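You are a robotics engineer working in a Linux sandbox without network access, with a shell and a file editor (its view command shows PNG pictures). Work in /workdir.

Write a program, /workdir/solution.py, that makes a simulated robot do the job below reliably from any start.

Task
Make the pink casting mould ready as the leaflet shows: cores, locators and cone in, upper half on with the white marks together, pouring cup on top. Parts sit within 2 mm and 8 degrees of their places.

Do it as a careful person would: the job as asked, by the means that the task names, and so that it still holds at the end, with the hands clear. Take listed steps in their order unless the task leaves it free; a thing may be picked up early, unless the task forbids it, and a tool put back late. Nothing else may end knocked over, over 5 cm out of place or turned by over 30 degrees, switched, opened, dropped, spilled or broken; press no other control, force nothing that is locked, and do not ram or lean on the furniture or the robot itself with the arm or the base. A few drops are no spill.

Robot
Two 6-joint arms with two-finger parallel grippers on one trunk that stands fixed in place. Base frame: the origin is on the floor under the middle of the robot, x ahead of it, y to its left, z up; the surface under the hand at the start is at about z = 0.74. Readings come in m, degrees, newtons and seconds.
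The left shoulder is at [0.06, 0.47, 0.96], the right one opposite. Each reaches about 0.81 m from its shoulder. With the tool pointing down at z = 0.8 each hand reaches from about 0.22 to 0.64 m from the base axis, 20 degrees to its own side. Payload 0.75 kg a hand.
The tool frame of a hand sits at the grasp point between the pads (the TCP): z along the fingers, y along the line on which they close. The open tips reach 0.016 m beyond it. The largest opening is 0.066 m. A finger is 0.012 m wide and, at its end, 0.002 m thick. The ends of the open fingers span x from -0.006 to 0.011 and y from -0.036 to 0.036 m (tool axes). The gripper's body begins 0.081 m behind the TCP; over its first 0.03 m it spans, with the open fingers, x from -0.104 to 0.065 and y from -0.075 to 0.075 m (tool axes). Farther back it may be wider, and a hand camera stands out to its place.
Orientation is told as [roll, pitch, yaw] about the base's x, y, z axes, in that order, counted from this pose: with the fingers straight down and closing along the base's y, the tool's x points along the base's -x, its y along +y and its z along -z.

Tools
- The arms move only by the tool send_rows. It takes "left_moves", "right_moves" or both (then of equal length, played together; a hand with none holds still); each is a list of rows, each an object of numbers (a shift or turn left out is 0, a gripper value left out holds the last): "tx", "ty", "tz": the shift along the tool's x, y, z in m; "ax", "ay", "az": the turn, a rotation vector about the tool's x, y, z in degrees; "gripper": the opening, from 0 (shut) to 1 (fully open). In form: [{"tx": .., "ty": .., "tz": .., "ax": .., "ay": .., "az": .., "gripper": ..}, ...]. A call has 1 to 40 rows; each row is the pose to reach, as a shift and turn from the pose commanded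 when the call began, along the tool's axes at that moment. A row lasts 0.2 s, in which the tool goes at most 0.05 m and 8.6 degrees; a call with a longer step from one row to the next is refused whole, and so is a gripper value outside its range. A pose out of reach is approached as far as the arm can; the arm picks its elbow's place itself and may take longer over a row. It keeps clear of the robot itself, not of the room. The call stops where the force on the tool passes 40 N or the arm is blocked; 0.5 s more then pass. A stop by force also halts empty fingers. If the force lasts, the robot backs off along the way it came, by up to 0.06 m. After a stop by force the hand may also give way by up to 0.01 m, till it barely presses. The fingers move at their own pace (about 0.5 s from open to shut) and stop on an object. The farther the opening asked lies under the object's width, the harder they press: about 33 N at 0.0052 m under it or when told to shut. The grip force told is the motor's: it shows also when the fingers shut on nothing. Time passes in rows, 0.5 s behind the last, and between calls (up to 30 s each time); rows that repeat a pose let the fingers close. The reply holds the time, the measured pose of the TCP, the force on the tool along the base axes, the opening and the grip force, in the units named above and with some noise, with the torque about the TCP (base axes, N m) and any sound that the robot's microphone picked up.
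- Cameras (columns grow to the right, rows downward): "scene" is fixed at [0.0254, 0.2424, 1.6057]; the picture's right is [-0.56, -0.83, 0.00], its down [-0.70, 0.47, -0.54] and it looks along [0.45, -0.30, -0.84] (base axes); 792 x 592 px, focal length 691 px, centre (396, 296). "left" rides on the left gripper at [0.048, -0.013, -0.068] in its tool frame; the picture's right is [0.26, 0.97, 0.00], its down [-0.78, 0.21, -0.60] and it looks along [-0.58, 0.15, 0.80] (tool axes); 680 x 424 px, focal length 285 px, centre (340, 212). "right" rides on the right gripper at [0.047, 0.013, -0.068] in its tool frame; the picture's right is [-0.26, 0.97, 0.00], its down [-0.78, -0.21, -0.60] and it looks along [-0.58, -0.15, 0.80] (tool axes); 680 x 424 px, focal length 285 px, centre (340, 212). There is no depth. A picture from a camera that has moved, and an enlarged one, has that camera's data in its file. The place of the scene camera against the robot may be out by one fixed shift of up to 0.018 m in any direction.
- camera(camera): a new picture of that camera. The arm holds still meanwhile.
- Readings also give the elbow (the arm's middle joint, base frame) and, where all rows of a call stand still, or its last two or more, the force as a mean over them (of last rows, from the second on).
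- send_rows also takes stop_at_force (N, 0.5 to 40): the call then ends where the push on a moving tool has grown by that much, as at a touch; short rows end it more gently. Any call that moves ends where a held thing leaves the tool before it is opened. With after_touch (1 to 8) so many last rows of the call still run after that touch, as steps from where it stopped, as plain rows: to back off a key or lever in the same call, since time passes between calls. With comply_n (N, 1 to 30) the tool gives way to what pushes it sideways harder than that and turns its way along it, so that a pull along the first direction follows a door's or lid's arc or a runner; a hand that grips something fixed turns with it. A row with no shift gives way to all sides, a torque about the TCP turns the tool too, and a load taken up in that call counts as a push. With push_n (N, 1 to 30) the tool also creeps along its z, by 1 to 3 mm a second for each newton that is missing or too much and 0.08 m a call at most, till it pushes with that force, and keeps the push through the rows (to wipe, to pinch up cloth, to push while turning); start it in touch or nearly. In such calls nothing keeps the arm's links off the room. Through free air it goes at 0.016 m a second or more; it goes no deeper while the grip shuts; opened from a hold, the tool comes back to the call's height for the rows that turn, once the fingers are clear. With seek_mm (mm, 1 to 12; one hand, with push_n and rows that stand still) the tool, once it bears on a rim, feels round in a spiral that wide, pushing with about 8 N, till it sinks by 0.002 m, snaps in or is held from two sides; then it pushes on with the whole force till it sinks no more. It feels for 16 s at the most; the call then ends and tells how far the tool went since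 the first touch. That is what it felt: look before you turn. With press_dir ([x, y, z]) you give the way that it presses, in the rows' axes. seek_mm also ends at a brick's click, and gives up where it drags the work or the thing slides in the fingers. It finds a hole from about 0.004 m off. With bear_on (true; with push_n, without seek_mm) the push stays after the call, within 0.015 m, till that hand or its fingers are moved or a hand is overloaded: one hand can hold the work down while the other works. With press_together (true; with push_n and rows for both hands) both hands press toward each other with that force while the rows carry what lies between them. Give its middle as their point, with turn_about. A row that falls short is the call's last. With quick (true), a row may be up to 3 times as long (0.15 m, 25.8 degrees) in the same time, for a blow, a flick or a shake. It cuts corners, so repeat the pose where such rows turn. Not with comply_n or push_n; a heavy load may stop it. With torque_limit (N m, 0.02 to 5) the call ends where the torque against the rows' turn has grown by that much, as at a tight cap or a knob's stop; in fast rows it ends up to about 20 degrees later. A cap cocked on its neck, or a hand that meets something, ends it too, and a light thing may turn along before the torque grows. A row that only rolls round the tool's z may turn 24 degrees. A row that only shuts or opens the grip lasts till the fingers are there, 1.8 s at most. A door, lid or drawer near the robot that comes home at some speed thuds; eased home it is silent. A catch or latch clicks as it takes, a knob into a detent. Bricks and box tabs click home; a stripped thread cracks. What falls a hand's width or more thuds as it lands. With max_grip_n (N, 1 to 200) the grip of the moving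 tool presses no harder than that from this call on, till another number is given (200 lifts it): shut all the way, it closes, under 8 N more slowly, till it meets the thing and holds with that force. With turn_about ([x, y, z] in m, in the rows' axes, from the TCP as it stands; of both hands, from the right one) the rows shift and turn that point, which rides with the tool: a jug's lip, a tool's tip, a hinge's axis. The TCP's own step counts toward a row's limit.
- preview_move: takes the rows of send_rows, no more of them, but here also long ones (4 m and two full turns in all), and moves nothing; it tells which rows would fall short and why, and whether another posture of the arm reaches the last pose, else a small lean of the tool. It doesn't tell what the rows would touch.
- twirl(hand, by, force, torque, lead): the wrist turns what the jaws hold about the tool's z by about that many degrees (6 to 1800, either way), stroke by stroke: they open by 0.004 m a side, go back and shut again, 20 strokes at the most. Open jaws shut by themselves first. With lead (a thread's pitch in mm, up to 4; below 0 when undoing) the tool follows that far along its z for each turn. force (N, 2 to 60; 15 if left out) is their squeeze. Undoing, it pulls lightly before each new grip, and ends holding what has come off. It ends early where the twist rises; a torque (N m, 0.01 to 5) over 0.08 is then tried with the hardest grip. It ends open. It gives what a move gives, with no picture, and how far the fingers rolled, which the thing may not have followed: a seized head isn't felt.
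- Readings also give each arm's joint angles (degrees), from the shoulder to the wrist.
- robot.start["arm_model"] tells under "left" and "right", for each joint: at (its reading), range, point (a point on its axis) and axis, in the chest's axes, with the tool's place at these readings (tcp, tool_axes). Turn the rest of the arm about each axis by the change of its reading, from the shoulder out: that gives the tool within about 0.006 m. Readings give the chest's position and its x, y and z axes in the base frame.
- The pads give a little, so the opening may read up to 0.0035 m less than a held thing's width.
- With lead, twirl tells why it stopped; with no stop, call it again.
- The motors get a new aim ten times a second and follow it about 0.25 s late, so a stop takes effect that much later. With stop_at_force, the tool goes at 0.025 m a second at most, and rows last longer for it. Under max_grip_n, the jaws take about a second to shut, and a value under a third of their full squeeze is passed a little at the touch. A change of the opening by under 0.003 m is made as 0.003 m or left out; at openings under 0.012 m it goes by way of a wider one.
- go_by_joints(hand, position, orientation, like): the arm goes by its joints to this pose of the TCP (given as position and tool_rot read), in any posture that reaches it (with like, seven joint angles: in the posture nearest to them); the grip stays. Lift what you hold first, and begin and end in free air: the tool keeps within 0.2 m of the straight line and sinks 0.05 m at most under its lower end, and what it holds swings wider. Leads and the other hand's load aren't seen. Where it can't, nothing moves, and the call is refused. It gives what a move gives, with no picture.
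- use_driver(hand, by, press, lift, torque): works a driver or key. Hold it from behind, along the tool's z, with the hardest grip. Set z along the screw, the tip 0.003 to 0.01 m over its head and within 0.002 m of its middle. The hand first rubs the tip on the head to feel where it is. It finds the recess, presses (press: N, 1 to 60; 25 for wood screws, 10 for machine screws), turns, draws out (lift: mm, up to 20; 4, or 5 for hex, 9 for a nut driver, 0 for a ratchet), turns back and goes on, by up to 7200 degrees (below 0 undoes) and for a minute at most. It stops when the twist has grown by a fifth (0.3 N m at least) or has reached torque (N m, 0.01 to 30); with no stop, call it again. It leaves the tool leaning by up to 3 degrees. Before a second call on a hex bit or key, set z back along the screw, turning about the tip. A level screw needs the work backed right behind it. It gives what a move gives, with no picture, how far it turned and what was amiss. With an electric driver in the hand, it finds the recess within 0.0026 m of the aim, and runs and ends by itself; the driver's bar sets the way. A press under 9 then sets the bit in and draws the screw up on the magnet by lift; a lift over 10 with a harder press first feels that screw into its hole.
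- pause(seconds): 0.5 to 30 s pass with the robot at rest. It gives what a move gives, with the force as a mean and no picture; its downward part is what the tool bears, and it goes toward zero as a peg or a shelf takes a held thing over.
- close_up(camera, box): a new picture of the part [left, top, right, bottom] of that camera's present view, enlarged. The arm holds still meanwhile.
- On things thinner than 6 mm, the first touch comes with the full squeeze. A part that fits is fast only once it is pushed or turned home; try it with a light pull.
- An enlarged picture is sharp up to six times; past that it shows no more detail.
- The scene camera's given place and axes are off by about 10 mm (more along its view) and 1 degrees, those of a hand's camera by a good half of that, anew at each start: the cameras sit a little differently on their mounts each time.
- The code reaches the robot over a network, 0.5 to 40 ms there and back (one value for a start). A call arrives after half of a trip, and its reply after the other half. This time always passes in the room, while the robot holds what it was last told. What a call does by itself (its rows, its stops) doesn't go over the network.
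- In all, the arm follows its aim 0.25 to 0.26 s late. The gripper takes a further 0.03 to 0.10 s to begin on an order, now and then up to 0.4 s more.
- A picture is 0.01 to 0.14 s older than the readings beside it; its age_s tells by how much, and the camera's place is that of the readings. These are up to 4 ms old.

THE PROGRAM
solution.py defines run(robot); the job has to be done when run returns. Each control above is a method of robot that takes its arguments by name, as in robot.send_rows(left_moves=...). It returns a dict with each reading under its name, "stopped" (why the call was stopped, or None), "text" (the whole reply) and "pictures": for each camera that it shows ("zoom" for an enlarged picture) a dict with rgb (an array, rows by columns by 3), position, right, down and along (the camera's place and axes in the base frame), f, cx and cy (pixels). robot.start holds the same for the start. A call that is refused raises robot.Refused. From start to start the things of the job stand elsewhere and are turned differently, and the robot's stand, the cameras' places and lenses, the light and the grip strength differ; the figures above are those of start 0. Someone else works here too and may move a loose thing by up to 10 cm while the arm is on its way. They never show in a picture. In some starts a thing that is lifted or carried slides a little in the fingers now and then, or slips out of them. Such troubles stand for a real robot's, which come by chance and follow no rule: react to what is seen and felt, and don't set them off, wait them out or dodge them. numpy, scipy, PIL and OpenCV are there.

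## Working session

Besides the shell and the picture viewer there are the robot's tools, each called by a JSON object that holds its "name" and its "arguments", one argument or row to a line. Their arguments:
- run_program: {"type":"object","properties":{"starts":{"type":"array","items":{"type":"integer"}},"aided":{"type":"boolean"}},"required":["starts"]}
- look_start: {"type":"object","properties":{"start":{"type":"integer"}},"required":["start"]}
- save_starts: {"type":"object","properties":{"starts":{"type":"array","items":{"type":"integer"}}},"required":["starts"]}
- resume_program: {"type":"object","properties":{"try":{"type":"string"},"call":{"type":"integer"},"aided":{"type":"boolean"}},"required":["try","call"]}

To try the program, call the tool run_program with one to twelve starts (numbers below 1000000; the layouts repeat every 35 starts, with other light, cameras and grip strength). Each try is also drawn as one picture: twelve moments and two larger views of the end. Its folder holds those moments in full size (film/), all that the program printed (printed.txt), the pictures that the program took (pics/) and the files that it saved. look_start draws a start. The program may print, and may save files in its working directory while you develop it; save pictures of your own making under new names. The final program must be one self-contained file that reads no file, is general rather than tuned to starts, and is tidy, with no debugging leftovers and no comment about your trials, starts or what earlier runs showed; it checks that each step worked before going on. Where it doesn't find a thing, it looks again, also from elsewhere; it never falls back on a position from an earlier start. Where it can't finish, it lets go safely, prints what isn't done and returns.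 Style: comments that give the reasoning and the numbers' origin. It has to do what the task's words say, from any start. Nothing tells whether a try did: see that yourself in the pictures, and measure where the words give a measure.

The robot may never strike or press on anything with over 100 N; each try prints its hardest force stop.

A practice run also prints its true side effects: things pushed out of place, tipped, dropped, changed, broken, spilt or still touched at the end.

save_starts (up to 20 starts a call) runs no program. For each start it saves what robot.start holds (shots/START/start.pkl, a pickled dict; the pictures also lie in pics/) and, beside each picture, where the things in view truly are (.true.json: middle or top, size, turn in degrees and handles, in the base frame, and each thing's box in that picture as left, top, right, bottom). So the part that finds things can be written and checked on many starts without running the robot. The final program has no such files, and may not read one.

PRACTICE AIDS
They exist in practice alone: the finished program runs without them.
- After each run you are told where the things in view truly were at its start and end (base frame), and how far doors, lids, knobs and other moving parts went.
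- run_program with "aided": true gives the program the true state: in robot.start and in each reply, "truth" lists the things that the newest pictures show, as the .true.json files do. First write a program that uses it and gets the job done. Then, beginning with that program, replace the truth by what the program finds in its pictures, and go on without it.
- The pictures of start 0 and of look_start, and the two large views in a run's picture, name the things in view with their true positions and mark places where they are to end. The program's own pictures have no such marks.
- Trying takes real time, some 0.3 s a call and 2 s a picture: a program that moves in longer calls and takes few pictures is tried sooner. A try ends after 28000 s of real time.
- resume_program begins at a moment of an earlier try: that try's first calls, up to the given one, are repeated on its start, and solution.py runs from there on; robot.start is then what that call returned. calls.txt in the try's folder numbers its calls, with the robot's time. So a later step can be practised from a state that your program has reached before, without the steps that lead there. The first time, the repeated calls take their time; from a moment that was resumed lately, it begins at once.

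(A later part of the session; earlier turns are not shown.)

```bash
cd /workdir && ls && wc -l src/*.py && cat src/h_job.py
```

```text
build.py
cal1.py
cal2.py
cal3.py
core.py
dev.py
ed.py
exp
fing.py
geo1.py
lead1.py
lib.py
log.txt
montage.py
old
pics
py
runs
shots
show.py
shp.py
solution.py
src
start0
sv.py
t1.py
t2.py
t3.py
t4.py
trk.py
truth.py
v
   179 src/a_geometry.py
   162 src/b_shapes.py
   341 src/c_vision.py
   160 src/c_wparts.py
   331 src/d_arm.py
   238 src/e_space.py
   205 src/f_plan.py
   382 src/g_scene.py
   314 src/h_job.py
  2312 total


# ---------------------------------------------------------------------------
# The job
# ---------------------------------------------------------------------------

class Job:
    def __init__(self, robot):
        self.scene = Scene(robot)
        self.mishaps = (Blocked, robot.Refused)
        self.arm = None
        # The part in the hand, in the hand's frame; the grip's width; where it may be set down.
        self.held, self.width, self.stages = None, 0.0, None
        # Since a part last went home: the hand's poses in the grips tried, and the steps left.
        self.grips, self.patience = [], 0
        self.ready_to_close = False

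    def undone(self):
        return [kind for kind in LEAFLET_ORDER if self.scene.empty_seats(kind)]

    def work(self):
        """Take one step after another. A part needs two, and two more for each change of grip."""
        seated, stopped = -1, False
        while self.undone():
            if len(self.scene.seated) > seated:
                seated, self.patience, self.grips = len(self.scene.seated), 60, []
            self.patience -= 1
            if self.patience < 0:
                raise GivenUp("too many tries have failed")
            try:
                if stopped:
                    self.back_off()
                stopped = False
                self.step(self.undone()[0])
            except self.mishaps:
                stopped = True

    def step(self, kind):
        scene = self.scene
        if not scene.calibrated:
            scene.prepare()
        elif self.held:
            self.deliver()
        elif not scene.mapped:
            scene.map_bench()
        elif scene.covered:
            self.fetch(UPPER)
        elif kind is UPPER and not self.ready_to_close:
            self.ready_to_close = scene.inspect() and self.undone()[0] is UPPER
        else:
            self.fetch(kind)

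    def back_off(self):
        for arm in self.scene.unparked:
            arm.line(shift(z=30) @ arm.hand, 10)
            arm.restate_aim()

    def fetch(self, kind):
        scene = self.scene
        if not scene.lying_about(kind):
            scene.search(kind)
        seats = [scene.mould @ seat for seat in scene.empty_seats(kind)]
        if not seats:
            return
        hand = origin(scene.unparked[0].hand)
        parts = sorted(scene.lying_about(kind), key=lambda part: length(part.middle - hand))
        spots = scene.bench.free_spots(scene.ground(), kind)
        for part in parts:
            ground = scene.ground(without=part)
            plan = plan_transfer(scene.arms, kind, part.frame, seats, spots, ground, self.grips)
            if plan:
                self.arm, hand, self.width, part.frame, targets, left = plan
                self.stages = targets[len(seats):], left[len(seats):]
                return self.pick(part, hand)
        for part in parts if kind is not UPPER else []:
            plan = plan_pinch(scene.arms, kind, part.frame, scene.ground(without=part), self.grips)
            if plan:
                (self.arm, hand, self.width), self.stages = plan, None
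                return self.pick(part, hand)
        if not parts:
            raise GivenUp(f"no {kind.name} can be found")
        # If there is no way to reach a part, most likely it or the bench has been misjudged.
        scene.mapped = False
        self.patience -= 11

    def pick(self, part, hand):
        scene, arm = self.scene, self.arm
        scene.use(arm)
        self.grips.append(hand)
        ground, hold = scene.ground(), inverse(part.frame) @ hand
        # From 40 mm up the part shows between the open fingers.
        rise = np.clip(10 - ground.clearance(hand, hand_points(WIDEST_GAP)), 40, 70)
        travel(arm, shift(z=rise) @ hand, ground, WIDEST_GAP)
        seen = scene.confirm(arm, part)
        if seen is None:
            return scene.lose(part)
        hand = seen.frame @ hold
        arm.grip(opening_for(self.width))
        arm.line(hand, 7)
        arm.settle(hand, 1.2, 4)
        # The pads centre the part and square it up; the rest of the hand's miss stays.
        miss = step_between(np.eye(4), inverse(arm.hand) @ hand) * [1, 0, 1, 0, 1, 1]
        arm.grip(0)
        if not self.gripping():
            self.let_go()
            return scene.lose(part)
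        scene.loose.remove(part)
        self.held = Part(part.kind, nudged(np.eye(4), miss) @ inverse(hold))
        arm.load = part.kind.mass
        self.lift(seen.frame)

    def lift(self, frame):
        """Lift the part from this pose. A heavy one goes up to its full height at once, as the
        arm may be too weak for that farther out; if it doesn't rise, it isn't dragged along."""
        arm = self.arm
        up = shift(z=max(MOULD_TOP + 42 - origin(frame)[Z] if arm.load else 0, 30)) @ arm.hand
        for _ in range(3):
            arm.line(up, 8)
            if origin(up)[Z] - origin(arm.hand)[Z] < 10:
                return
        self.scene.lose(self.set_down(frame))

    def gripping(self):
        """The thinnest part is 13 mm across, and the pads give by up to 3.5 mm."""
        return 7 < self.arm.gap < self.width + 3

    def let_go(self):
        arm = self.arm
        arm.follow(arm.angles[None], free=False)
        arm.grip(max(opening_for(self.width), arm.gap + 8))
        self.held, arm.load = None, 0.0
        arm.line(shift(z=35) @ arm.hand, 8)

    def see_held(self, sunk=-1):
        """Measure how the part sits in the fingers; gives the fit's score."""
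        arm, kind = self.arm, self.held.kind
        part, solid = self.held.carried_by(arm.hand), Above(kind.solid, sunk)
        view = arm.picture() if kind is UPPER else arm.picture(part.middle, 1.8 * kind.height)
        (ahead, across, along), up, still = arm.hand[:3, :3].T, part.frame[:3, Z], np.zeros(3)
        # It can slide along the pads and swing between them, but hardly do anything else.
        lever = part.corners.mean(0) - origin(arm.hand) + 4 * along
        freedom = [np.r_[ahead, still], np.r_[0.3 * across, still], np.r_[along, still]]
        turns = [2 * across, 0.5 * np.cross(across, up)] + [4 * up] * (kind is DROP)
        freedom += [np.r_[np.radians(np.cross(turn, lever)), turn] for turn in turns]
        frame, score = fit_solid(solid, part.frame, [view], np.array(freedom), 6, 0.6)
        for wider in (3, 8):
            found = fit_solid(solid, part.frame, [view], wider * np.array(freedom), 8, 0.6)
            # A wider search always scores a little better, so it counts only if it does so clearly.
            if found[1] > score + 0.08:
                frame, score = found
        marked = turned_to_mark([view], frame) if kind is UPPER else None
        if score > LEAST_SCORE:
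            self.held = Part(kind, inverse(arm.hand) @ (frame if marked is None else marked))
        return score

    def hand_for(self, goal, height):
        """The hand's pose that has the held part so high over the goal."""
        return shift(z=height) @ goal @ inverse(self.held.frame)

    def can_put(self, goal):
        """Whether the hand can still bring the part there, now that it may have slid."""
        hands = self.hand_for(goal, 0)[None]
        return np.isfinite(put_costs(self.arm, hands, self.scene.ground(), -2)[0])

    def carry_over(self, goal, height):
        travel(self.arm, self.hand_for(goal, height), self.scene.ground(), held=self.held)

    def deliver(self):
        scene, arm, kind = self.scene, self.arm, self.held.kind
        if not self.gripping():
            part, self.held, arm.load = self.held.carried_by(arm.hand), None, 0.0
            return scene.lose(part.carried_by(shift(z=BOARD_TOP + 10 - part.middle[Z])))
        too_soon = kind is UPPER and not self.ready_to_close
        if too_soon or self.stages is None or self.see_held() < LEAST_SCORE:
            return self.set_aside()
        seats = [scene.mould @ seat for seat in scene.empty_seats(kind)]
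        put = plan_put(arm, kind, self.held.frame, np.concatenate([seats, self.stages[0]]),
                       np.r_[np.zeros(len(seats)), self.stages[1]], scene.ground())
        if put is None:
            return self.set_aside()
        number, goal = put
        if number < len(seats):
            return self.insert(inverse(scene.mould) @ goal)
        self.carry_over(goal, 25)
        self.see_held()
        if self.can_put(goal):
            scene.loose.append(self.set_down(goal))

    def set_down(self, goal):
        """Lower the part the last bit and let go; gives it as it should now stand."""
        arm = self.arm
        arm.line(self.hand_for(goal, 4), 6)
        arm.line(self.hand_for(goal, -1), 2, free=False)
        part = self.held.carried_by(arm.hand).settled()
        self.let_go()
        return part

    def put_away(self):
        """Set the part down on a free spot within easy reach, if possible so that it rests."""
        scene, part = self.scene, self.held.carried_by(self.arm.hand)
        ground = scene.ground()
        spots = scene.bench.free_spots(ground, part.kind)
        spot, turn = grid(np.arange(len(spots)), np.arange(0, 360, 30.0))
        # Within 480 mm of a shoulder the hand can lean any way.
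        far = np.min([length(spots - shoulder) for shoulder in SHOULDERS.values()], 0) - 480
        remoteness = (far.clip(0) / 60)**2 + length(spots - part.middle) / 300
        for posed in (part.righted(), part):
            foot = np.r_[posed.middle[:2], posed.corners[:, Z].min()]
            goals = shift_to(spots[spot]) @ about(Z, turn) @ shift_to(-foot) @ posed.frame
            costs = put_costs(self.arm, self.hand_for(goals, 2), ground, -2) + remoteness[spot]
            if np.isfinite(costs).any():
                self.carry_over(goals[costs.argmin()], 25)
                return self.set_down(goals[costs.argmin()])
        # With no spot in reach, it is lowered onto what lies under it.
        return self.set_down(shift(z=-ground.clearance(np.eye(4), part.skin)) @ part.frame)

    def set_aside(self):
        """Put the part away and look at it afresh."""
        self.ready_to_close &= self.held.kind is not UPPER
        self.scene.lose(self.put_away())

    def see_mould(self):
        """The lower half's frame as it is seen past the held part, or None."""
        view = self.scene.masked(self.arm.picture(), [self.held.carried_by(self.arm.hand)])
        return self.scene.sight_mould(self.arm, view)

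    def insert(self, seat):
        scene, arm, kind = self.scene, self.arm, self.held.kind
        entry, expected = ENTRIES[kind], scene.mould
        # The seated parts stand up to 18 mm over the top.
        self.carry_over(expected @ seat, max(kind.depth, entry) + 22)
        # The upper half hides the lower one; it goes by the look that was taken just before.
        if kind is not UPPER and self.see_mould() is None:
            self.set_aside()
            return scene.find_mould()
        if length(step_between(expected, scene.mould)) > 12:
            return
        for _ in range(3 if kind is UPPER else 5):
            arm.line(arm.swung_up(self.hand_for(scene.mould @ seat, entry), 5), 5)
            self.see_held()
            mould = None if kind is UPPER else self.see_mould()
            goal = (scene.mould if mould is None else mould) @ seat
            if not self.can_put(goal) or length(step_between(expected @ seat, goal)) > 12:
                return arm.line(shift(z=22) @ arm.hand, 5)
            if self.enter(goal):
                break
        else:
            if kind is not UPPER:
                arm.line(shift(z=30) @ arm.hand, 5)
                return self.set_aside()
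        self.ready_to_close = False
        self.let_go()
        self.check_seat(Part(kind, seat))

    def enter(self, goal):
        """One try at the hole; tells whether the part has gone home."""
        arm, kind = self.arm, self.held.kind
        entry = ENTRIES[kind]
        hover = arm.swung_up(self.hand_for(goal, entry), 5)
        miss = step_between(arm.hand, hover)
        if length(miss[:3] * [1, 1, 0.8]) > 2.5 or length(miss[3:]) > 1.2:
            arm.line(hover, 3)
        arm.swing_in(origin(self.held.frame), origin(goal) + [0, 0, entry - 0.5])
        # The chamfers are 2.3 mm high at most; a part that has got past them is in its hole. One
        # that stands on the rim is pushed, and only then felt in, as a search that begins inside
        # the hole drags the mould about. From more than a chamfer away it would wander off.
        for how in (dict(push_n=6), dict(push_n=4, seek_mm=4)):
            miss = origin(arm.hand @ self.held.frame) - origin(goal)
            if abs(miss[Z] - entry) < 2.5 and length(miss[:2]) < 2.3:
                arm.press(**how)
        # In its hole it may jam as the hand pulls sideways; a fresh push from there frees it.
        for _ in range(2):
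            if 1.3 < self.height_over(goal) < entry - 2:
                arm.line(shift(z=-1.5 - self.height_over(goal)) @ arm.hand, 2.5, free=False)
        # Pressed on the rim, the part may have slid up in the fingers; the picture shows that.
        felt = self.height_over(goal)
        self.see_held(entry if kind is not UPPER else -1)
        return max(felt, self.height_over(goal)) < min(entry / 2, 4)

    def height_over(self, goal):
        return origin(self.arm.hand @ self.held.frame)[Z] - origin(goal)[Z]

    def check_seat(self, part):
        """Look at the part that has just been let go in its seat; in doubt, look more closely."""
        scene = self.scene
        if part.kind in INSERTS:
            view = self.arm.picture()
            mould = scene.sight_mould(self.arm, view)
            if mould is not None and is_seated(part, [view.from_within(mould)]):
                return scene.seated.append(part)
        scene.lose(part.carried_by(scene.mould))

    def finish(self):
        """Leave the hands empty and clear of the work."""
        for _ in range(3):
            try:
                if self.held and self.gripping():
                    self.put_away()
                for arm in list(self.scene.unparked):
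                    self.scene.park(arm)
                return
            except self.mishaps:
                continue


def run(robot):
    job = Job(robot)
    try:
        job.work()
    except GivenUp as reason:
        print(f"Giving up: {reason}.")
    job.finish()
    for kind in job.undone():
        print(f"Not done: {len(job.scene.empty_seats(kind))} x {kind.name}")
```

```bash
cd /workdir && grep -v TEXT runs/021_start50/log.txt | head -220
```

```text
   0 restate right [0. 0. 0. 0. 0. 0.]
   1 restate left [0. 0. 0. 0. 0. 0.]
   3 mount right 0.92 [-11.8   0.2  14.2   0.1  -0.4  -0. ]
   4 mount left 0.98 [  5.   -2.  -12.7  -0.1  -0.2   0.2]
   7   learn right [ 0.   0.   3.9  1.2 -0.8  0. ] True
   9   learn right [-1.7 -2.4 -0.2 -0.1 -0.   0. ] True
  12   learn right [-0.8  1.2 -1.5  0.6 -0.2  0.1] True
  15   learn right [-0.3 -0.8 -0.2 -0.1 -0.3  0. ] True
  17   learn right [-0.1  0.1 -0.3 -0.  -0.   0. ] True
  21   learn right [ 0.2 -0.6  0.1 -0.1  0.  -0. ] True
  25   learn left [ 9.4  7.2 -1.1  1.  -0.   6.4] True
  28   learn left [ 1.6  0.2  0.4  0.1 -0.9  0.1] True
  32   learn left [ 0.2  0.3  0.2  0.2 -0.1  0.1] True
  35   learn left [-0.1  0.2 -0.7 -0.   0.   0. ] True
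  38   learn left [ 0.2  0.5 -0.7 -0.  -0.  -0. ] True
  38 survey 12 ()
  48   learn left [ 0.1  0.2  1.2 -0.1 -0.1  0. ] True
  59   learn right [ 0.1  0.4  0.4 -0.  -0.2 -0. ] True
  61   learn right [-0.2 -0.5  0.3 -0.  -0.1  0. ] True
  72   upper [ 314.4 -259.7  753.2] lean 0.3 score 0.80 TRUE [ 0.7 -0.4 -1.2] t0
  72 examine [270. -76. 762.]
  77   recognise drop core [270. -77. 751.] lean 2 0.70 TRUE [-2.  -1.   0.2] t0
  77 examine [328. 110. 762.]
  83   recognise drop core [326. 111. 763.] lean 0 0.60 TRUE [ 1.  -1.   0.5] t0
  83 examine [378. 110. 762.]
  88   recognise locator [378. 110. 762.] lean 0 0.83 TRUE [-1.1 -0.2 -0.1] t0
  88 examine [294. 158. 762.]
  93   recognise locator [293. 158. 761.] lean 0 0.87 TRUE [-1.2 -1.1  0.7] t0
  93 examine [350. 204. 762.]
  97   recognise drop core [349. 203. 762.] lean 1 0.65 TRUE [-0.5  1.3  0.5] t0
  97 examine [430. 268. 762.]
 102   recognise round core [427. 270. 763.] lean 0 0.74 TRUE [-2.1  0.1  0.1] t0
 102 examine [446. 206. 762.]
 106   recognise locator [445. 206. 762.] lean 1 0.91 TRUE [-1.6  0.3  0.5] t0
 106 examine [494. 224. 762.]
 108 examine [488. 240. 762.]
 110 examine [472. 246. 762.]
 114   recognise pouring cup [477. 254. 775.] lean 1 0.64 TRUE [-2.1  0.3  0.2] t0
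 114 examine [316. 216. 762.]
 118   recognise round core [317. 217. 762.] lean 0 0.77 TRUE [-1.8 -1.1  1. ] t0
 118 examine [430. 108. 762.]
 123   recognise round core [430. 110. 763.] lean 0 0.75 TRUE [-1.   0.2  0.5] t0
 123 examine [552.  -6. 762.]
 128   recognise cone [558. -11. 750.] lean 137 0.75 TRUE [-0.8  1.7 -0.2] t137
 128 examine [536. -54. 762.]
 134   recognise round core [535. -55. 751.] lean 0 0.63 TRUE [ 0.2  0.6 -0.2] t0
 134 examine [274. 100. 762.]
 141   recognise drop core [269.  95. 746.] lean 90 0.66 TRUE [-0.1 -3.9 -1. ] t90
 141 missing {}
 141 PICK cone [558. -11. 750.] lean 137 right tilt 31 camdown roll -0 width 28.3 PINCH
 147   confirm cone 0.88 True [-0.1  1.  -0.  -0.  -0.  -0.1] TRUE [-0.7  0.7 -0.2] t137
 150   settle [-0.6 -1.3 -1.3] -> [-0.6 -0.3 -1.2  0.1  0.  -0.1] 1
 152   gap 25.0
 152 ASIDE cone
 154   carried [-0.2 -0.2 -1.5  0.   0.  -0.1] tq 5.8
 154 SET DOWN cone [ 320. -130.  762.] lean 137 tilt 31
 159   at [ 0.2 -0.4  0.  -0.   0.  -0.1]
 159 LOSE cone [ 320. -130.  762.] lean 137
 159 examine [ 320.2 -130.4  762.2]
 164   recognise cone [ 319. -121.  765.] lean 24 0.42 TRUE [ 1.7 -4.  -2.7] t138
 164 PICK cone [ 319. -121.  765.] lean 24 right tilt 14 camup roll 0 width 26.0 
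 166   confirm cone 0.38 True [-0.4  1.4 -1.7 -1.9 -2.4  5.9] TRUE [ 2.9 -5.4 -0.8] t138
 168   settle [-0.6 -0.9  0.6] -> [-0.6 -0.9  0.6 -0.3 -0.   0.1] 0
 170   gap 24.8
 171   held 0.34 0.72 0.72 [ 0.9 -0.2 -5.9 -3.5 15.8  0.3] gap 24.8 TRUE [ 4.5 -5.  -6.6] t138
 171 ASIDE cone
 172   carried [-0.1 -0.4 -0.2 -0.2 -0.   0.1] tq 5.6
 172 SET DOWN cone [ 320. -130.  764.] lean 0 tilt 26
 177   at [ 1.3  4.2  7.7  0.9 -0.4 -0.3]
 177 LOSE cone [ 321. -126.  772.] lean 1
 177 examine [ 321.2 -126.   771.7]
 182   recognise cone [ 323. -126.  773.] lean 0 0.83 TRUE [ 0.3  0.2 -9.1] t180
 182 PICK cone [ 323. -126.  773.] lean 0 right tilt 0 camdown roll 0 width 26.0 
 184   confirm cone 0.79 True [-0.2 -0.3 -1.5  0.   0.   0. ] TRUE [ 0.5  0.5 -7.7] t180
 186   settle [-0.9  0.1  0.5] -> [-0.9  0.1  0.5  0.1  0.1  0.3] 0
 188   gap 24.5
 189   held 0.97 0.97 0.97 [ 0.2  0.  -1.4  0.  -0.1 -0. ] gap 24.5 TRUE [ 0.6  0.3 -9.3] t180
 189 INSERT cone [ 0.  0. -6.] tilt 0 camup
 190   carried [ 0.7 -0.6 -1.6  0.1 -0.2  0.1] tq 8.2
 191   learn right [-0.2 -0.4 -0.7 -0.1 -0.  -0. ] True
 193   held 0.87 0.87 0.88 [-0.   0.1  0.3 -0.2  0.3 -0. ] gap 24.5 TRUE [-0.4  0.2 -8.3] t179
 194   learn right [-0.  -0.1 -0.2 -0.1 -0.   0. ] True
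 196   swing from [0.6 1.3 4.9] calls 2 to [0.7 1.4 8.2]
 198 restate right [-0.  -0.3 -0.5 -0.   0.1  0.1]
 199   push [ 0.2  0.3  0.6 -0.1  0.   0.1] dt 3
 200   held 0.87 0.87 0.86 [ 0.1  0.1 -0.3  0.   0.7 -0. ] gap 24.5 TRUE [ 0.1 -0.4 -9. ] t180
 200   down False [0.9 1.7 8.8] [ 1.   1.9  9.   1.  -0.2  0.2] [-5.4, -5.7, 1.5] TRUE [ 0.1 -0.4 -9. ] t180
 202   held 0.86 0.86 0.86 [-0.2 -0.2  0.6 -0.1 -1.1  0. ] gap 24.5 TRUE [-0.4  0.7 -8.1] t180
 203   learn right [ 0.2 -0.1 -0.4 -0.  -0.  -0. ] True
 205   swing from [1.3 1.6 5. ] calls 2 to [1.3 1.5 8.4]
 207 restate right [-0.  -0.4 -0.3 -0.   0.   0.1]
 208   push [ 0.1  0.1  0.3 -0.2  0.1  0. ] dt 3
 209   held 0.85 0.86 0.86 [ 0.2  0.2 -0.5 -0.3  0.6 -0. ] gap 24.5 TRUE [-0.7 -0.6 -9.1] t179
 209   down False [1.4 1.6 8.8] [ 1.7  1.9  9.3 -0.2 -0.6  0.2] [-4.6, -5.6, 3.0] TRUE [-0.7 -0.6 -9.1] t179
 211   held 0.88 0.88 0.88 [-0.1 -0.1  0.1  0.3 -0.2 -0. ] gap 24.5 TRUE [-0.3 -0.3 -8.9] t180
 212   learn right [ 0.1  0.2  0.2 -0.  -0.  -0. ] True
 217   swing from [ 1.2 -0.5  6.2] calls 5 to [0.3 2.5 8.4]
 218   held 0.87 0.88 0.85 [ 0.2  0.1 -0.3 -0.1 -0.3  0. ] gap 24.5 TRUE [-0.6 -0.3 -8.8] t179
 218   down False [0.3 2.5 8.4] [ 0.5  2.6  8.7  0.3  0.3 -0.2] [-1.2, -1.0, 10.3] TRUE [-0.6 -0.3 -8.8] t179
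 220   held 0.86 0.87 0.73 [-0.2 -0.1  0.4  0.4 -1.3 -0. ] gap 24.5 TRUE [ 0.  -0.1 -8.9] t179
 221   learn right [-0.   0.2  0.5 -0.   0.   0. ] True
 227   swing from [0.6 1.6 6.4] calls 5 to [0.3 0.1 7.8]
 229 restate right [-0.  -0.3 -0.2  0.  -0.   0. ]
 230   push [ 0.1  0.2  0.4 -0.3  0.2  0. ] dt 3
 232 restate right [-0.  -0.3 -0.2  0.   0.   0. ]
 233   seek [-3.   0.4 -2.8 -0.7  0.1 -0.1] dt 18
 234   held 0.09 0.54 0.49 [ 6.2  2.  -5.6 -0.6  7.3 -0. ] gap 24.5 TRUE [ -1.9  -0.4 -10.5] t146
 234   down False [-2.7  0.6  5.4] [ 0.1  8.  11.2  6.5 -1.2 -0.1] [0.9, -0.1, 1.5] TRUE [ -1.9  -0.4 -10.5] t146
 236   held 0.43 0.41 0.43 [ 0.4  0.1 -1.   0.2  1.7 -0. ] gap 24.5 TRUE [ -1.8  -2.5 -11.4] t152
 237   learn right [ 0.5  1.5 -0.3 -0.  -0.1 -0.1] True
 237 CANNOT PUT
 239   held 0.33 0.33 0.77 [-6.8 -2.2  4.4  0.1 26.   0.1] gap 24.5 TRUE [ 0.5  5.1 -8. ] t152
 239 INSERT cone [ 0.  0. -6.] tilt 33 camdown
 240   carried [-0.3 -0.2  0.2 -0.1  0.2 -0.1] tq 7.9
 241   learn right [ 1.4  1.   0.3 -0.  -0.1 -0.1] True
 243   held 0.76 0.76 0.75 [ 0.1  0.  -0.3  0.  -0.2 -0. ] gap 24.5 TRUE [ 0.1  1.1 -9.3] t179
 244   learn right [ 0.5  0.3 -0.3 -0.   0.  -0.1] True
 249   swing from [-0.6  0.6  4.1] calls 5 to [0.7 1.8 8.5]
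 250   held 0.57 0.57 0.61 [-0.1  0.   0.1 -0.1 -0.1  0. ] gap 24.5 TRUE [ 1.   0.8 -8.2] t179
 250   down False [0.7 1.8 8.5] [ 0.8  1.8  8.5 -0.3 -0.6  1.4] [-4.4, -5.7, 9.7] TRUE [ 1.   0.8 -8.2] t179
 252   held 0.76 0.77 0.76 [ 0.  -0.   0.   0.   0.2 -0. ] gap 24.5 TRUE [ 0.8  1.3 -9.1] t180
 253   learn right [ 0.4  0.2 -0.4 -0.1 -0.  -0. ] True
 257   swing from [0.9 1.6 8. ] calls 4 to [0.5 1.2 8.8]
 258   held 0.58 0.60 0.59 [-0.6 -0.1  1.  -0.2 -1.   0.1] gap 24.5 TRUE [-0.7  2.  -7.9] t179
 258   down False [0.5 1.2 8.8] [ 1.7  0.8  8.2  0.1 -1.2  0.3] [-1.6, -2.0, 10.4] TRUE [-0.7  2.  -7.9] t179
 260   held 0.78 0.78 0.78 [ 0.6  0.1 -1.2  0.2  0.9 -0.1] gap 24.5 TRUE [ 0.4  1.3 -9. ] t179
 261   learn right [ 0.4  0.1 -0.  -0.  -0.  -0.1] True
 267   swing from [ 0.2 -0.5  3.3] calls 5 to [1.1 2.2 8.5]
 268   held 0.56 0.57 0.61 [-0.1  0.1  0.4 -0.1  0.1  0.1] gap 24.5 TRUE [ 0.5  1.7 -8.2] t179
 268   down False [1.1 2.2 8.5] [ 1.4  2.2  8.2  0.2 -0.5  0.6] [-4.6, -5.0, 10.9] TRUE [ 0.5  1.7 -8.2] t179
 270   held 0.78 0.78 0.78 [ 0.1 -0.1 -0.3  0.1  0.  -0.1] gap 24.5 TRUE [ 1.4  1.5 -9.4] t180
 271   learn right [ 0.   0.2 -0.2 -0.   0.  -0. ] True
 274   swing from [0.7 1.2 6.1] calls 3 to [0.9 2.  8.5]
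 276 restate right [ 0.  -0.2 -0.4 -0.3  0.1 -0.1]
 277   push [ 0.4  0.3  0.4 -0.2 -0.3  0. ] dt 3
 278   held 0.55 0.55 0.62 [-0.   0.   0.1  0.1 -0.  -0.1] gap 24.5 TRUE [ 0.8  1.4 -8.7] t179
 278   down False [1.3 2.3 8.9] [ 1.4  2.2  8.8 -0.3 -0.6  0.9] [-3.4, -5.2, 3.9] TRUE [ 0.8  1.4 -8.7] t179
 280   held 0.75 0.75 0.74 [ 0.1 -0.  -0.1  0.   0.1 -0. ] gap 24.5 TRUE [ 1.3  1.  -9.5] t180
 281   learn right [ 0.4  0.1 -0.  -0.1 -0.  -0.1] True
 284   swing from [0.5 0.9 5.1] calls 3 to [0.4 1.9 8.6]
 285   held 0.55 0.59 0.60 [-0.  -0.   0.  -0.1 -0.1  0. ] gap 24.5 TRUE [ 0.6  0.9 -8.5] t179
 285   down False [0.4 1.9 8.6] [ 0.4  1.9  8.6  0.1 -0.5  0.7] [-1.2, -1.1, 8.7] TRUE [ 0.6  0.9 -8.5] t179
 286 ASIDE cone
 287   carried [-0.5  0.4  0.4  0.1 -0.1 -0.2] tq 6.0
 287 SET DOWN cone [ 320. -130.  764.] lean 0 tilt 33
 292   at [ 3.6  2.3  8.5  0.4 -1.   0.3]
 292 LOSE cone [ 323. -128.  772.] lean 1
 292 examine [ 323.3 -127.7  772.5]
 297   recognise cone [ 324. -127.  773.] lean 1 0.65 TRUE [ 0.1  1.2 -9.1] t180
 297 PICK cone [ 324. -127.  773.] lean 1 right tilt 1 camdown roll -0 width 26.0 
 299   confirm cone 0.82 True [-0.6  0.3  0.6  0.   0.   0. ] TRUE [ 0.7  1.  -9.7] t180
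 301   settle [0.4 0.4 0.1] -> [ 0.4  0.4  0.1 -0.1  0.1  0.2] 0
 303   gap 24.5
 304   held 0.94 0.94 0.94 [-0.1  0.1 -0.6 -0.1  0.6  0. ] gap 24.5 TRUE [ 1.   1.2 -9.4] t180
 304 INSERT cone [ 0.  0. -6.] tilt 0 camdown
 305   carried [ 0.4 -0.9 -1.9 -0.1  0.1 -0.2] tq 8.3
 306   learn right [ 0.6  0.8  0.   0.   0.1 -0. ] True
 308   held 0.92 0.92 0.92 [-0.   0.   0.1 -0.1  0.2  0. ] gap 24.5 TRUE [ 0.5  1.7 -9.3] t180
 309   learn right [ 0.4  0.4  0.1  0.   0.2 -0. ] True
 312   swing from [0.3 0.8 5.7] calls 3 to [1.4 1.6 8.6]
 313   held 0.89 0.84 0.89 [ 0.1  0.1 -0.2 -0.2  0.7  0. ] gap 24.5 TRUE [ 0.5  1.1 -8.9] t179
 313   down False [1.4 1.6 8.6] [ 1.4  1.4  8.8 -0.4 -0.3  0.1] [-1.2, -2.4, 9.4] TRUE [ 0.5  1.1 -8.9] t179
 315   held 0.92 0.92 0.92 [-0.1 -0.1  0.2  0.1 -0.5 -0. ] gap 24.5 TRUE [ 1.   1.5 -9.3] t179
 316   learn right [ 0.5  0.3  0.1  0.   0.1 -0. ] True
 319   swing from [0.7 2.1 5.7] calls 3 to [1.7 1.5 8.4]
 321 restate right [-0.  -0.3 -0.3 -0.  -0.1 -0.1]
 322   push [ 0.2  0.3  0.2 -0.  -0.  -0.1] dt 3
 323   held 0.90 0.85 0.88 [ 0.1  0.1 -0.2 -0.4  0.3  0. ] gap 24.5 TRUE [ 1.   2.  -8.8] t179
 323   down False [1.9 1.8 8.6] [ 1.8  1.6  8.8  0.3 -0.2  0.2] [-3.0, -2.9, 6.6] TRUE [ 1.   2.  -8.8] t179
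 325   held 0.90 0.90 0.90 [-0.1 -0.1  0.2  0.1 -0.3 -0. ] gap 24.5 TRUE [ 0.6  1.7 -9.7] t179
 326   learn right [ 0.7  0.5  0.1  0.  -0.1 -0. ] True
 328   swing from [0.9 0.7 4. ] calls 2 to [0.3 0.1 8.3]
 330 restate right [ 0.  -0.4 -0.2  0.  -0.1  0.1]
 331   push [-0.   0.2  0.2 -0.  -0.1  0. ] dt 3
 332   held 0.88 0.87 0.86 [ 0.1  0.1 -0.1 -0.   0.5  0. ] gap 24.5 TRUE [ 1.5  1.3 -8.6] t179
 332   down False [0.2 0.2 8.5] [ 0.2  0.1  8.6 -0.  -0.3  0.2] [-2.8, -4.3, 5.0] TRUE [ 1.5  1.3 -8.6] t179
 334   held 0.93 0.93 0.92 [-0.  -0.   0.   0.1 -0.4 -0. ] gap 24.5 TRUE [ 1.5  1.9 -9.7] t179
 335   learn right [ 0.3  0.1  0.2 -0.1  0.1 -0. ] True
 338   swing from [1.4 0.8 5. ] calls 3 to [0.7 0.9 8.4]
 340 restate right [ 0.  -0.3 -0.3  0.   0.   0.1]
 341   push [ 0.2  0.9  0.1 -0.1 -0.  -0. ] dt 3
 343 restate right [ 0.  -0.3 -0.3  0.   0.   0.1]
 344   seek [-4.5  3.6 -1.9 -0.7 -0.3 -0.3] dt 18
 345   held 0.76 0.83 0.96 [  0.1  -0.   -1.8   0.8 -14.2   0.2] gap 24.5 TRUE [ 0.5  3.4 -8.5] t166
 345   down False [-3.6  5.3  6.6] [-3.8  8.1  8.7 14.1  1.1 -0.4] [-1.0, -2.4, 6.4] TRUE [ 0.5  3.4 -8.5] t166
 347   held 0.97 0.97 0.97 [ 0.   0.1 -0.  -0.2  0.4 -0. ] gap 24.5 TRUE [ 0.4  0.5 -9.6] t180
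 348   learn right [-1.1  3.6 -0.1 -0.1  0.1 -0.1] False
 348   mould not seen
 348 CANNOT PUT
 350   held 0.89 0.91 0.91 [-0.  -0.   0.  -0.2  0.1 -0. ] gap 24.5 TRUE [-0.3  0.4 -9.2] t180
 350 INSERT cone [ 0.  0. -6.] tilt 13 camup
 351   carried [ 0.4 -1.1  0.4 -0.   0.1 -0.3] tq 8.1
 352   learn right [-1.3  2.8 -0.1 -0.1  0.1 -0.2] True
 354   held 0.96 0.96 0.96 [ 0.1 -0.  -0.   0.   0.   0. ] gap 24.5 TRUE [ 0.3  2.7 -9.4] t180
 355   learn right [-1.   1.8 -0.1 -0.2  0.  -0.1] True
 361   swing from [1.4 2.2 5.3] calls 5 to [1.  0.7 8.8]
 362   held 0.86 0.84 0.82 [-0.  -0.   0.   0.1 -0.2  0. ] gap 24.5 TRUE [-0.   2.8 -8.7] t180
 362   down False [1.  0.7 8.8] [ 0.9  0.7  8.7  0.2 -0.2  0. ] [-3.8, -4.7, 9.1] TRUE [-0.   2.8 -8.7] t180
 364   held 0.84 0.78 0.85 [ 0.1  0.  -0.1 -0.2  0.1 -0.1] gap 24.5 TRUE [-0.1  2.9 -9.2] t180
 365   learn right [-0.2  1.3  0.3 -0.2 -0.  -0.1] True
 369   swing from [0.6 0.5 6.4] calls 4 to [0.6 1.2 8.3]
 371 restate right [-0.1 -0.2 -0.2  0.   0.   0. ]
 372   push [ 0.2  0.1  0.3 -0.1 -0.1  0. ] dt 3
 373   held 0.88 0.88 0.84 [-0.  -0.   0.1 -0.1 -0.7 -0. ] gap 24.5 TRUE [-0.4  3.6 -8.6] t179
 373   down False [0.9 1.2 8.5] [0.7 1.3 8.4 0.6 0.1 0.3] [-2.2, -0.5, 5.0] TRUE [-0.4  3.6 -8.6] t179
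 375   held 0.85 0.85 0.85 [ 0.   0.  -0.1 -0.3  0.2 -0.1] gap 24.5 TRUE [-0.1  3.9 -8.8] t179
 376   learn right [-0.3  1.1 -0.1 -0.2  0.  -0.1] True
 381   swing from [ 0.7 -0.2  4.4] calls 5 to [0.7 0.8 8.7]
 382   held 0.87 0.83 0.82 [-0.  -0.   0.1  0.  -0.3  0. ] gap 24.5 TRUE [-0.2  4.2 -8.5] t179
 382   down False [0.7 0.8 8.7] [ 0.7  0.9  8.6  0.7 -0.   0.1] [-3.2, -4.9, 10.4] TRUE [-0.2  4.2 -8.5] t179
 384   held 0.85 0.85 0.79 [-0.  -0.  -0.   0.1  0.7  0. ] gap 24.5 TRUE [-0.3  3.6 -8.8] t179
 385   learn right [-0.4  0.8 -0.3 -0.2  0.  -0. ] True
 390   swing from [ 0.2 -0.6  5.6] calls 5 to [1.1 1.  8.9]
 391   held 0.86 0.82 0.81 [ 0.  -0.  -0.   0.  -0.4  0. ] gap 24.5 TRUE [-0.3  4.2 -8.7] t179
 391   down False [1.1 1.  8.9] [ 1.1  1.   8.9  0.6 -0.9  0.2] [-5.0, -5.1, 10.7] TRUE [-0.3  4.2 -8.7] t179
 393   held 0.86 0.80 0.74 [ 0.   0.   0.  -0.   0.4 -0. ] gap 24.5 TRUE [-0.1  3.8 -9.4] t179
 394   learn right [-0.3  0.7  0.  -0.2  0.  -0. ] True
 400   swing from [1.5 0.2 3.4] calls 5 to [0.8 1.4 8.7]
 401   held 0.86 0.86 0.86 [ 0.  -0.  -0.   0.1 -0.5  0. ] gap 24.5 TRUE [-0.2  3.9 -8.7] t179
 401   down False [0.8 1.4 8.7] [0.7 1.4 8.7 0.9 0.6 0.2] [-0.6, 0.2, 11.5] TRUE [-0.2  3.9 -8.7] t179
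```

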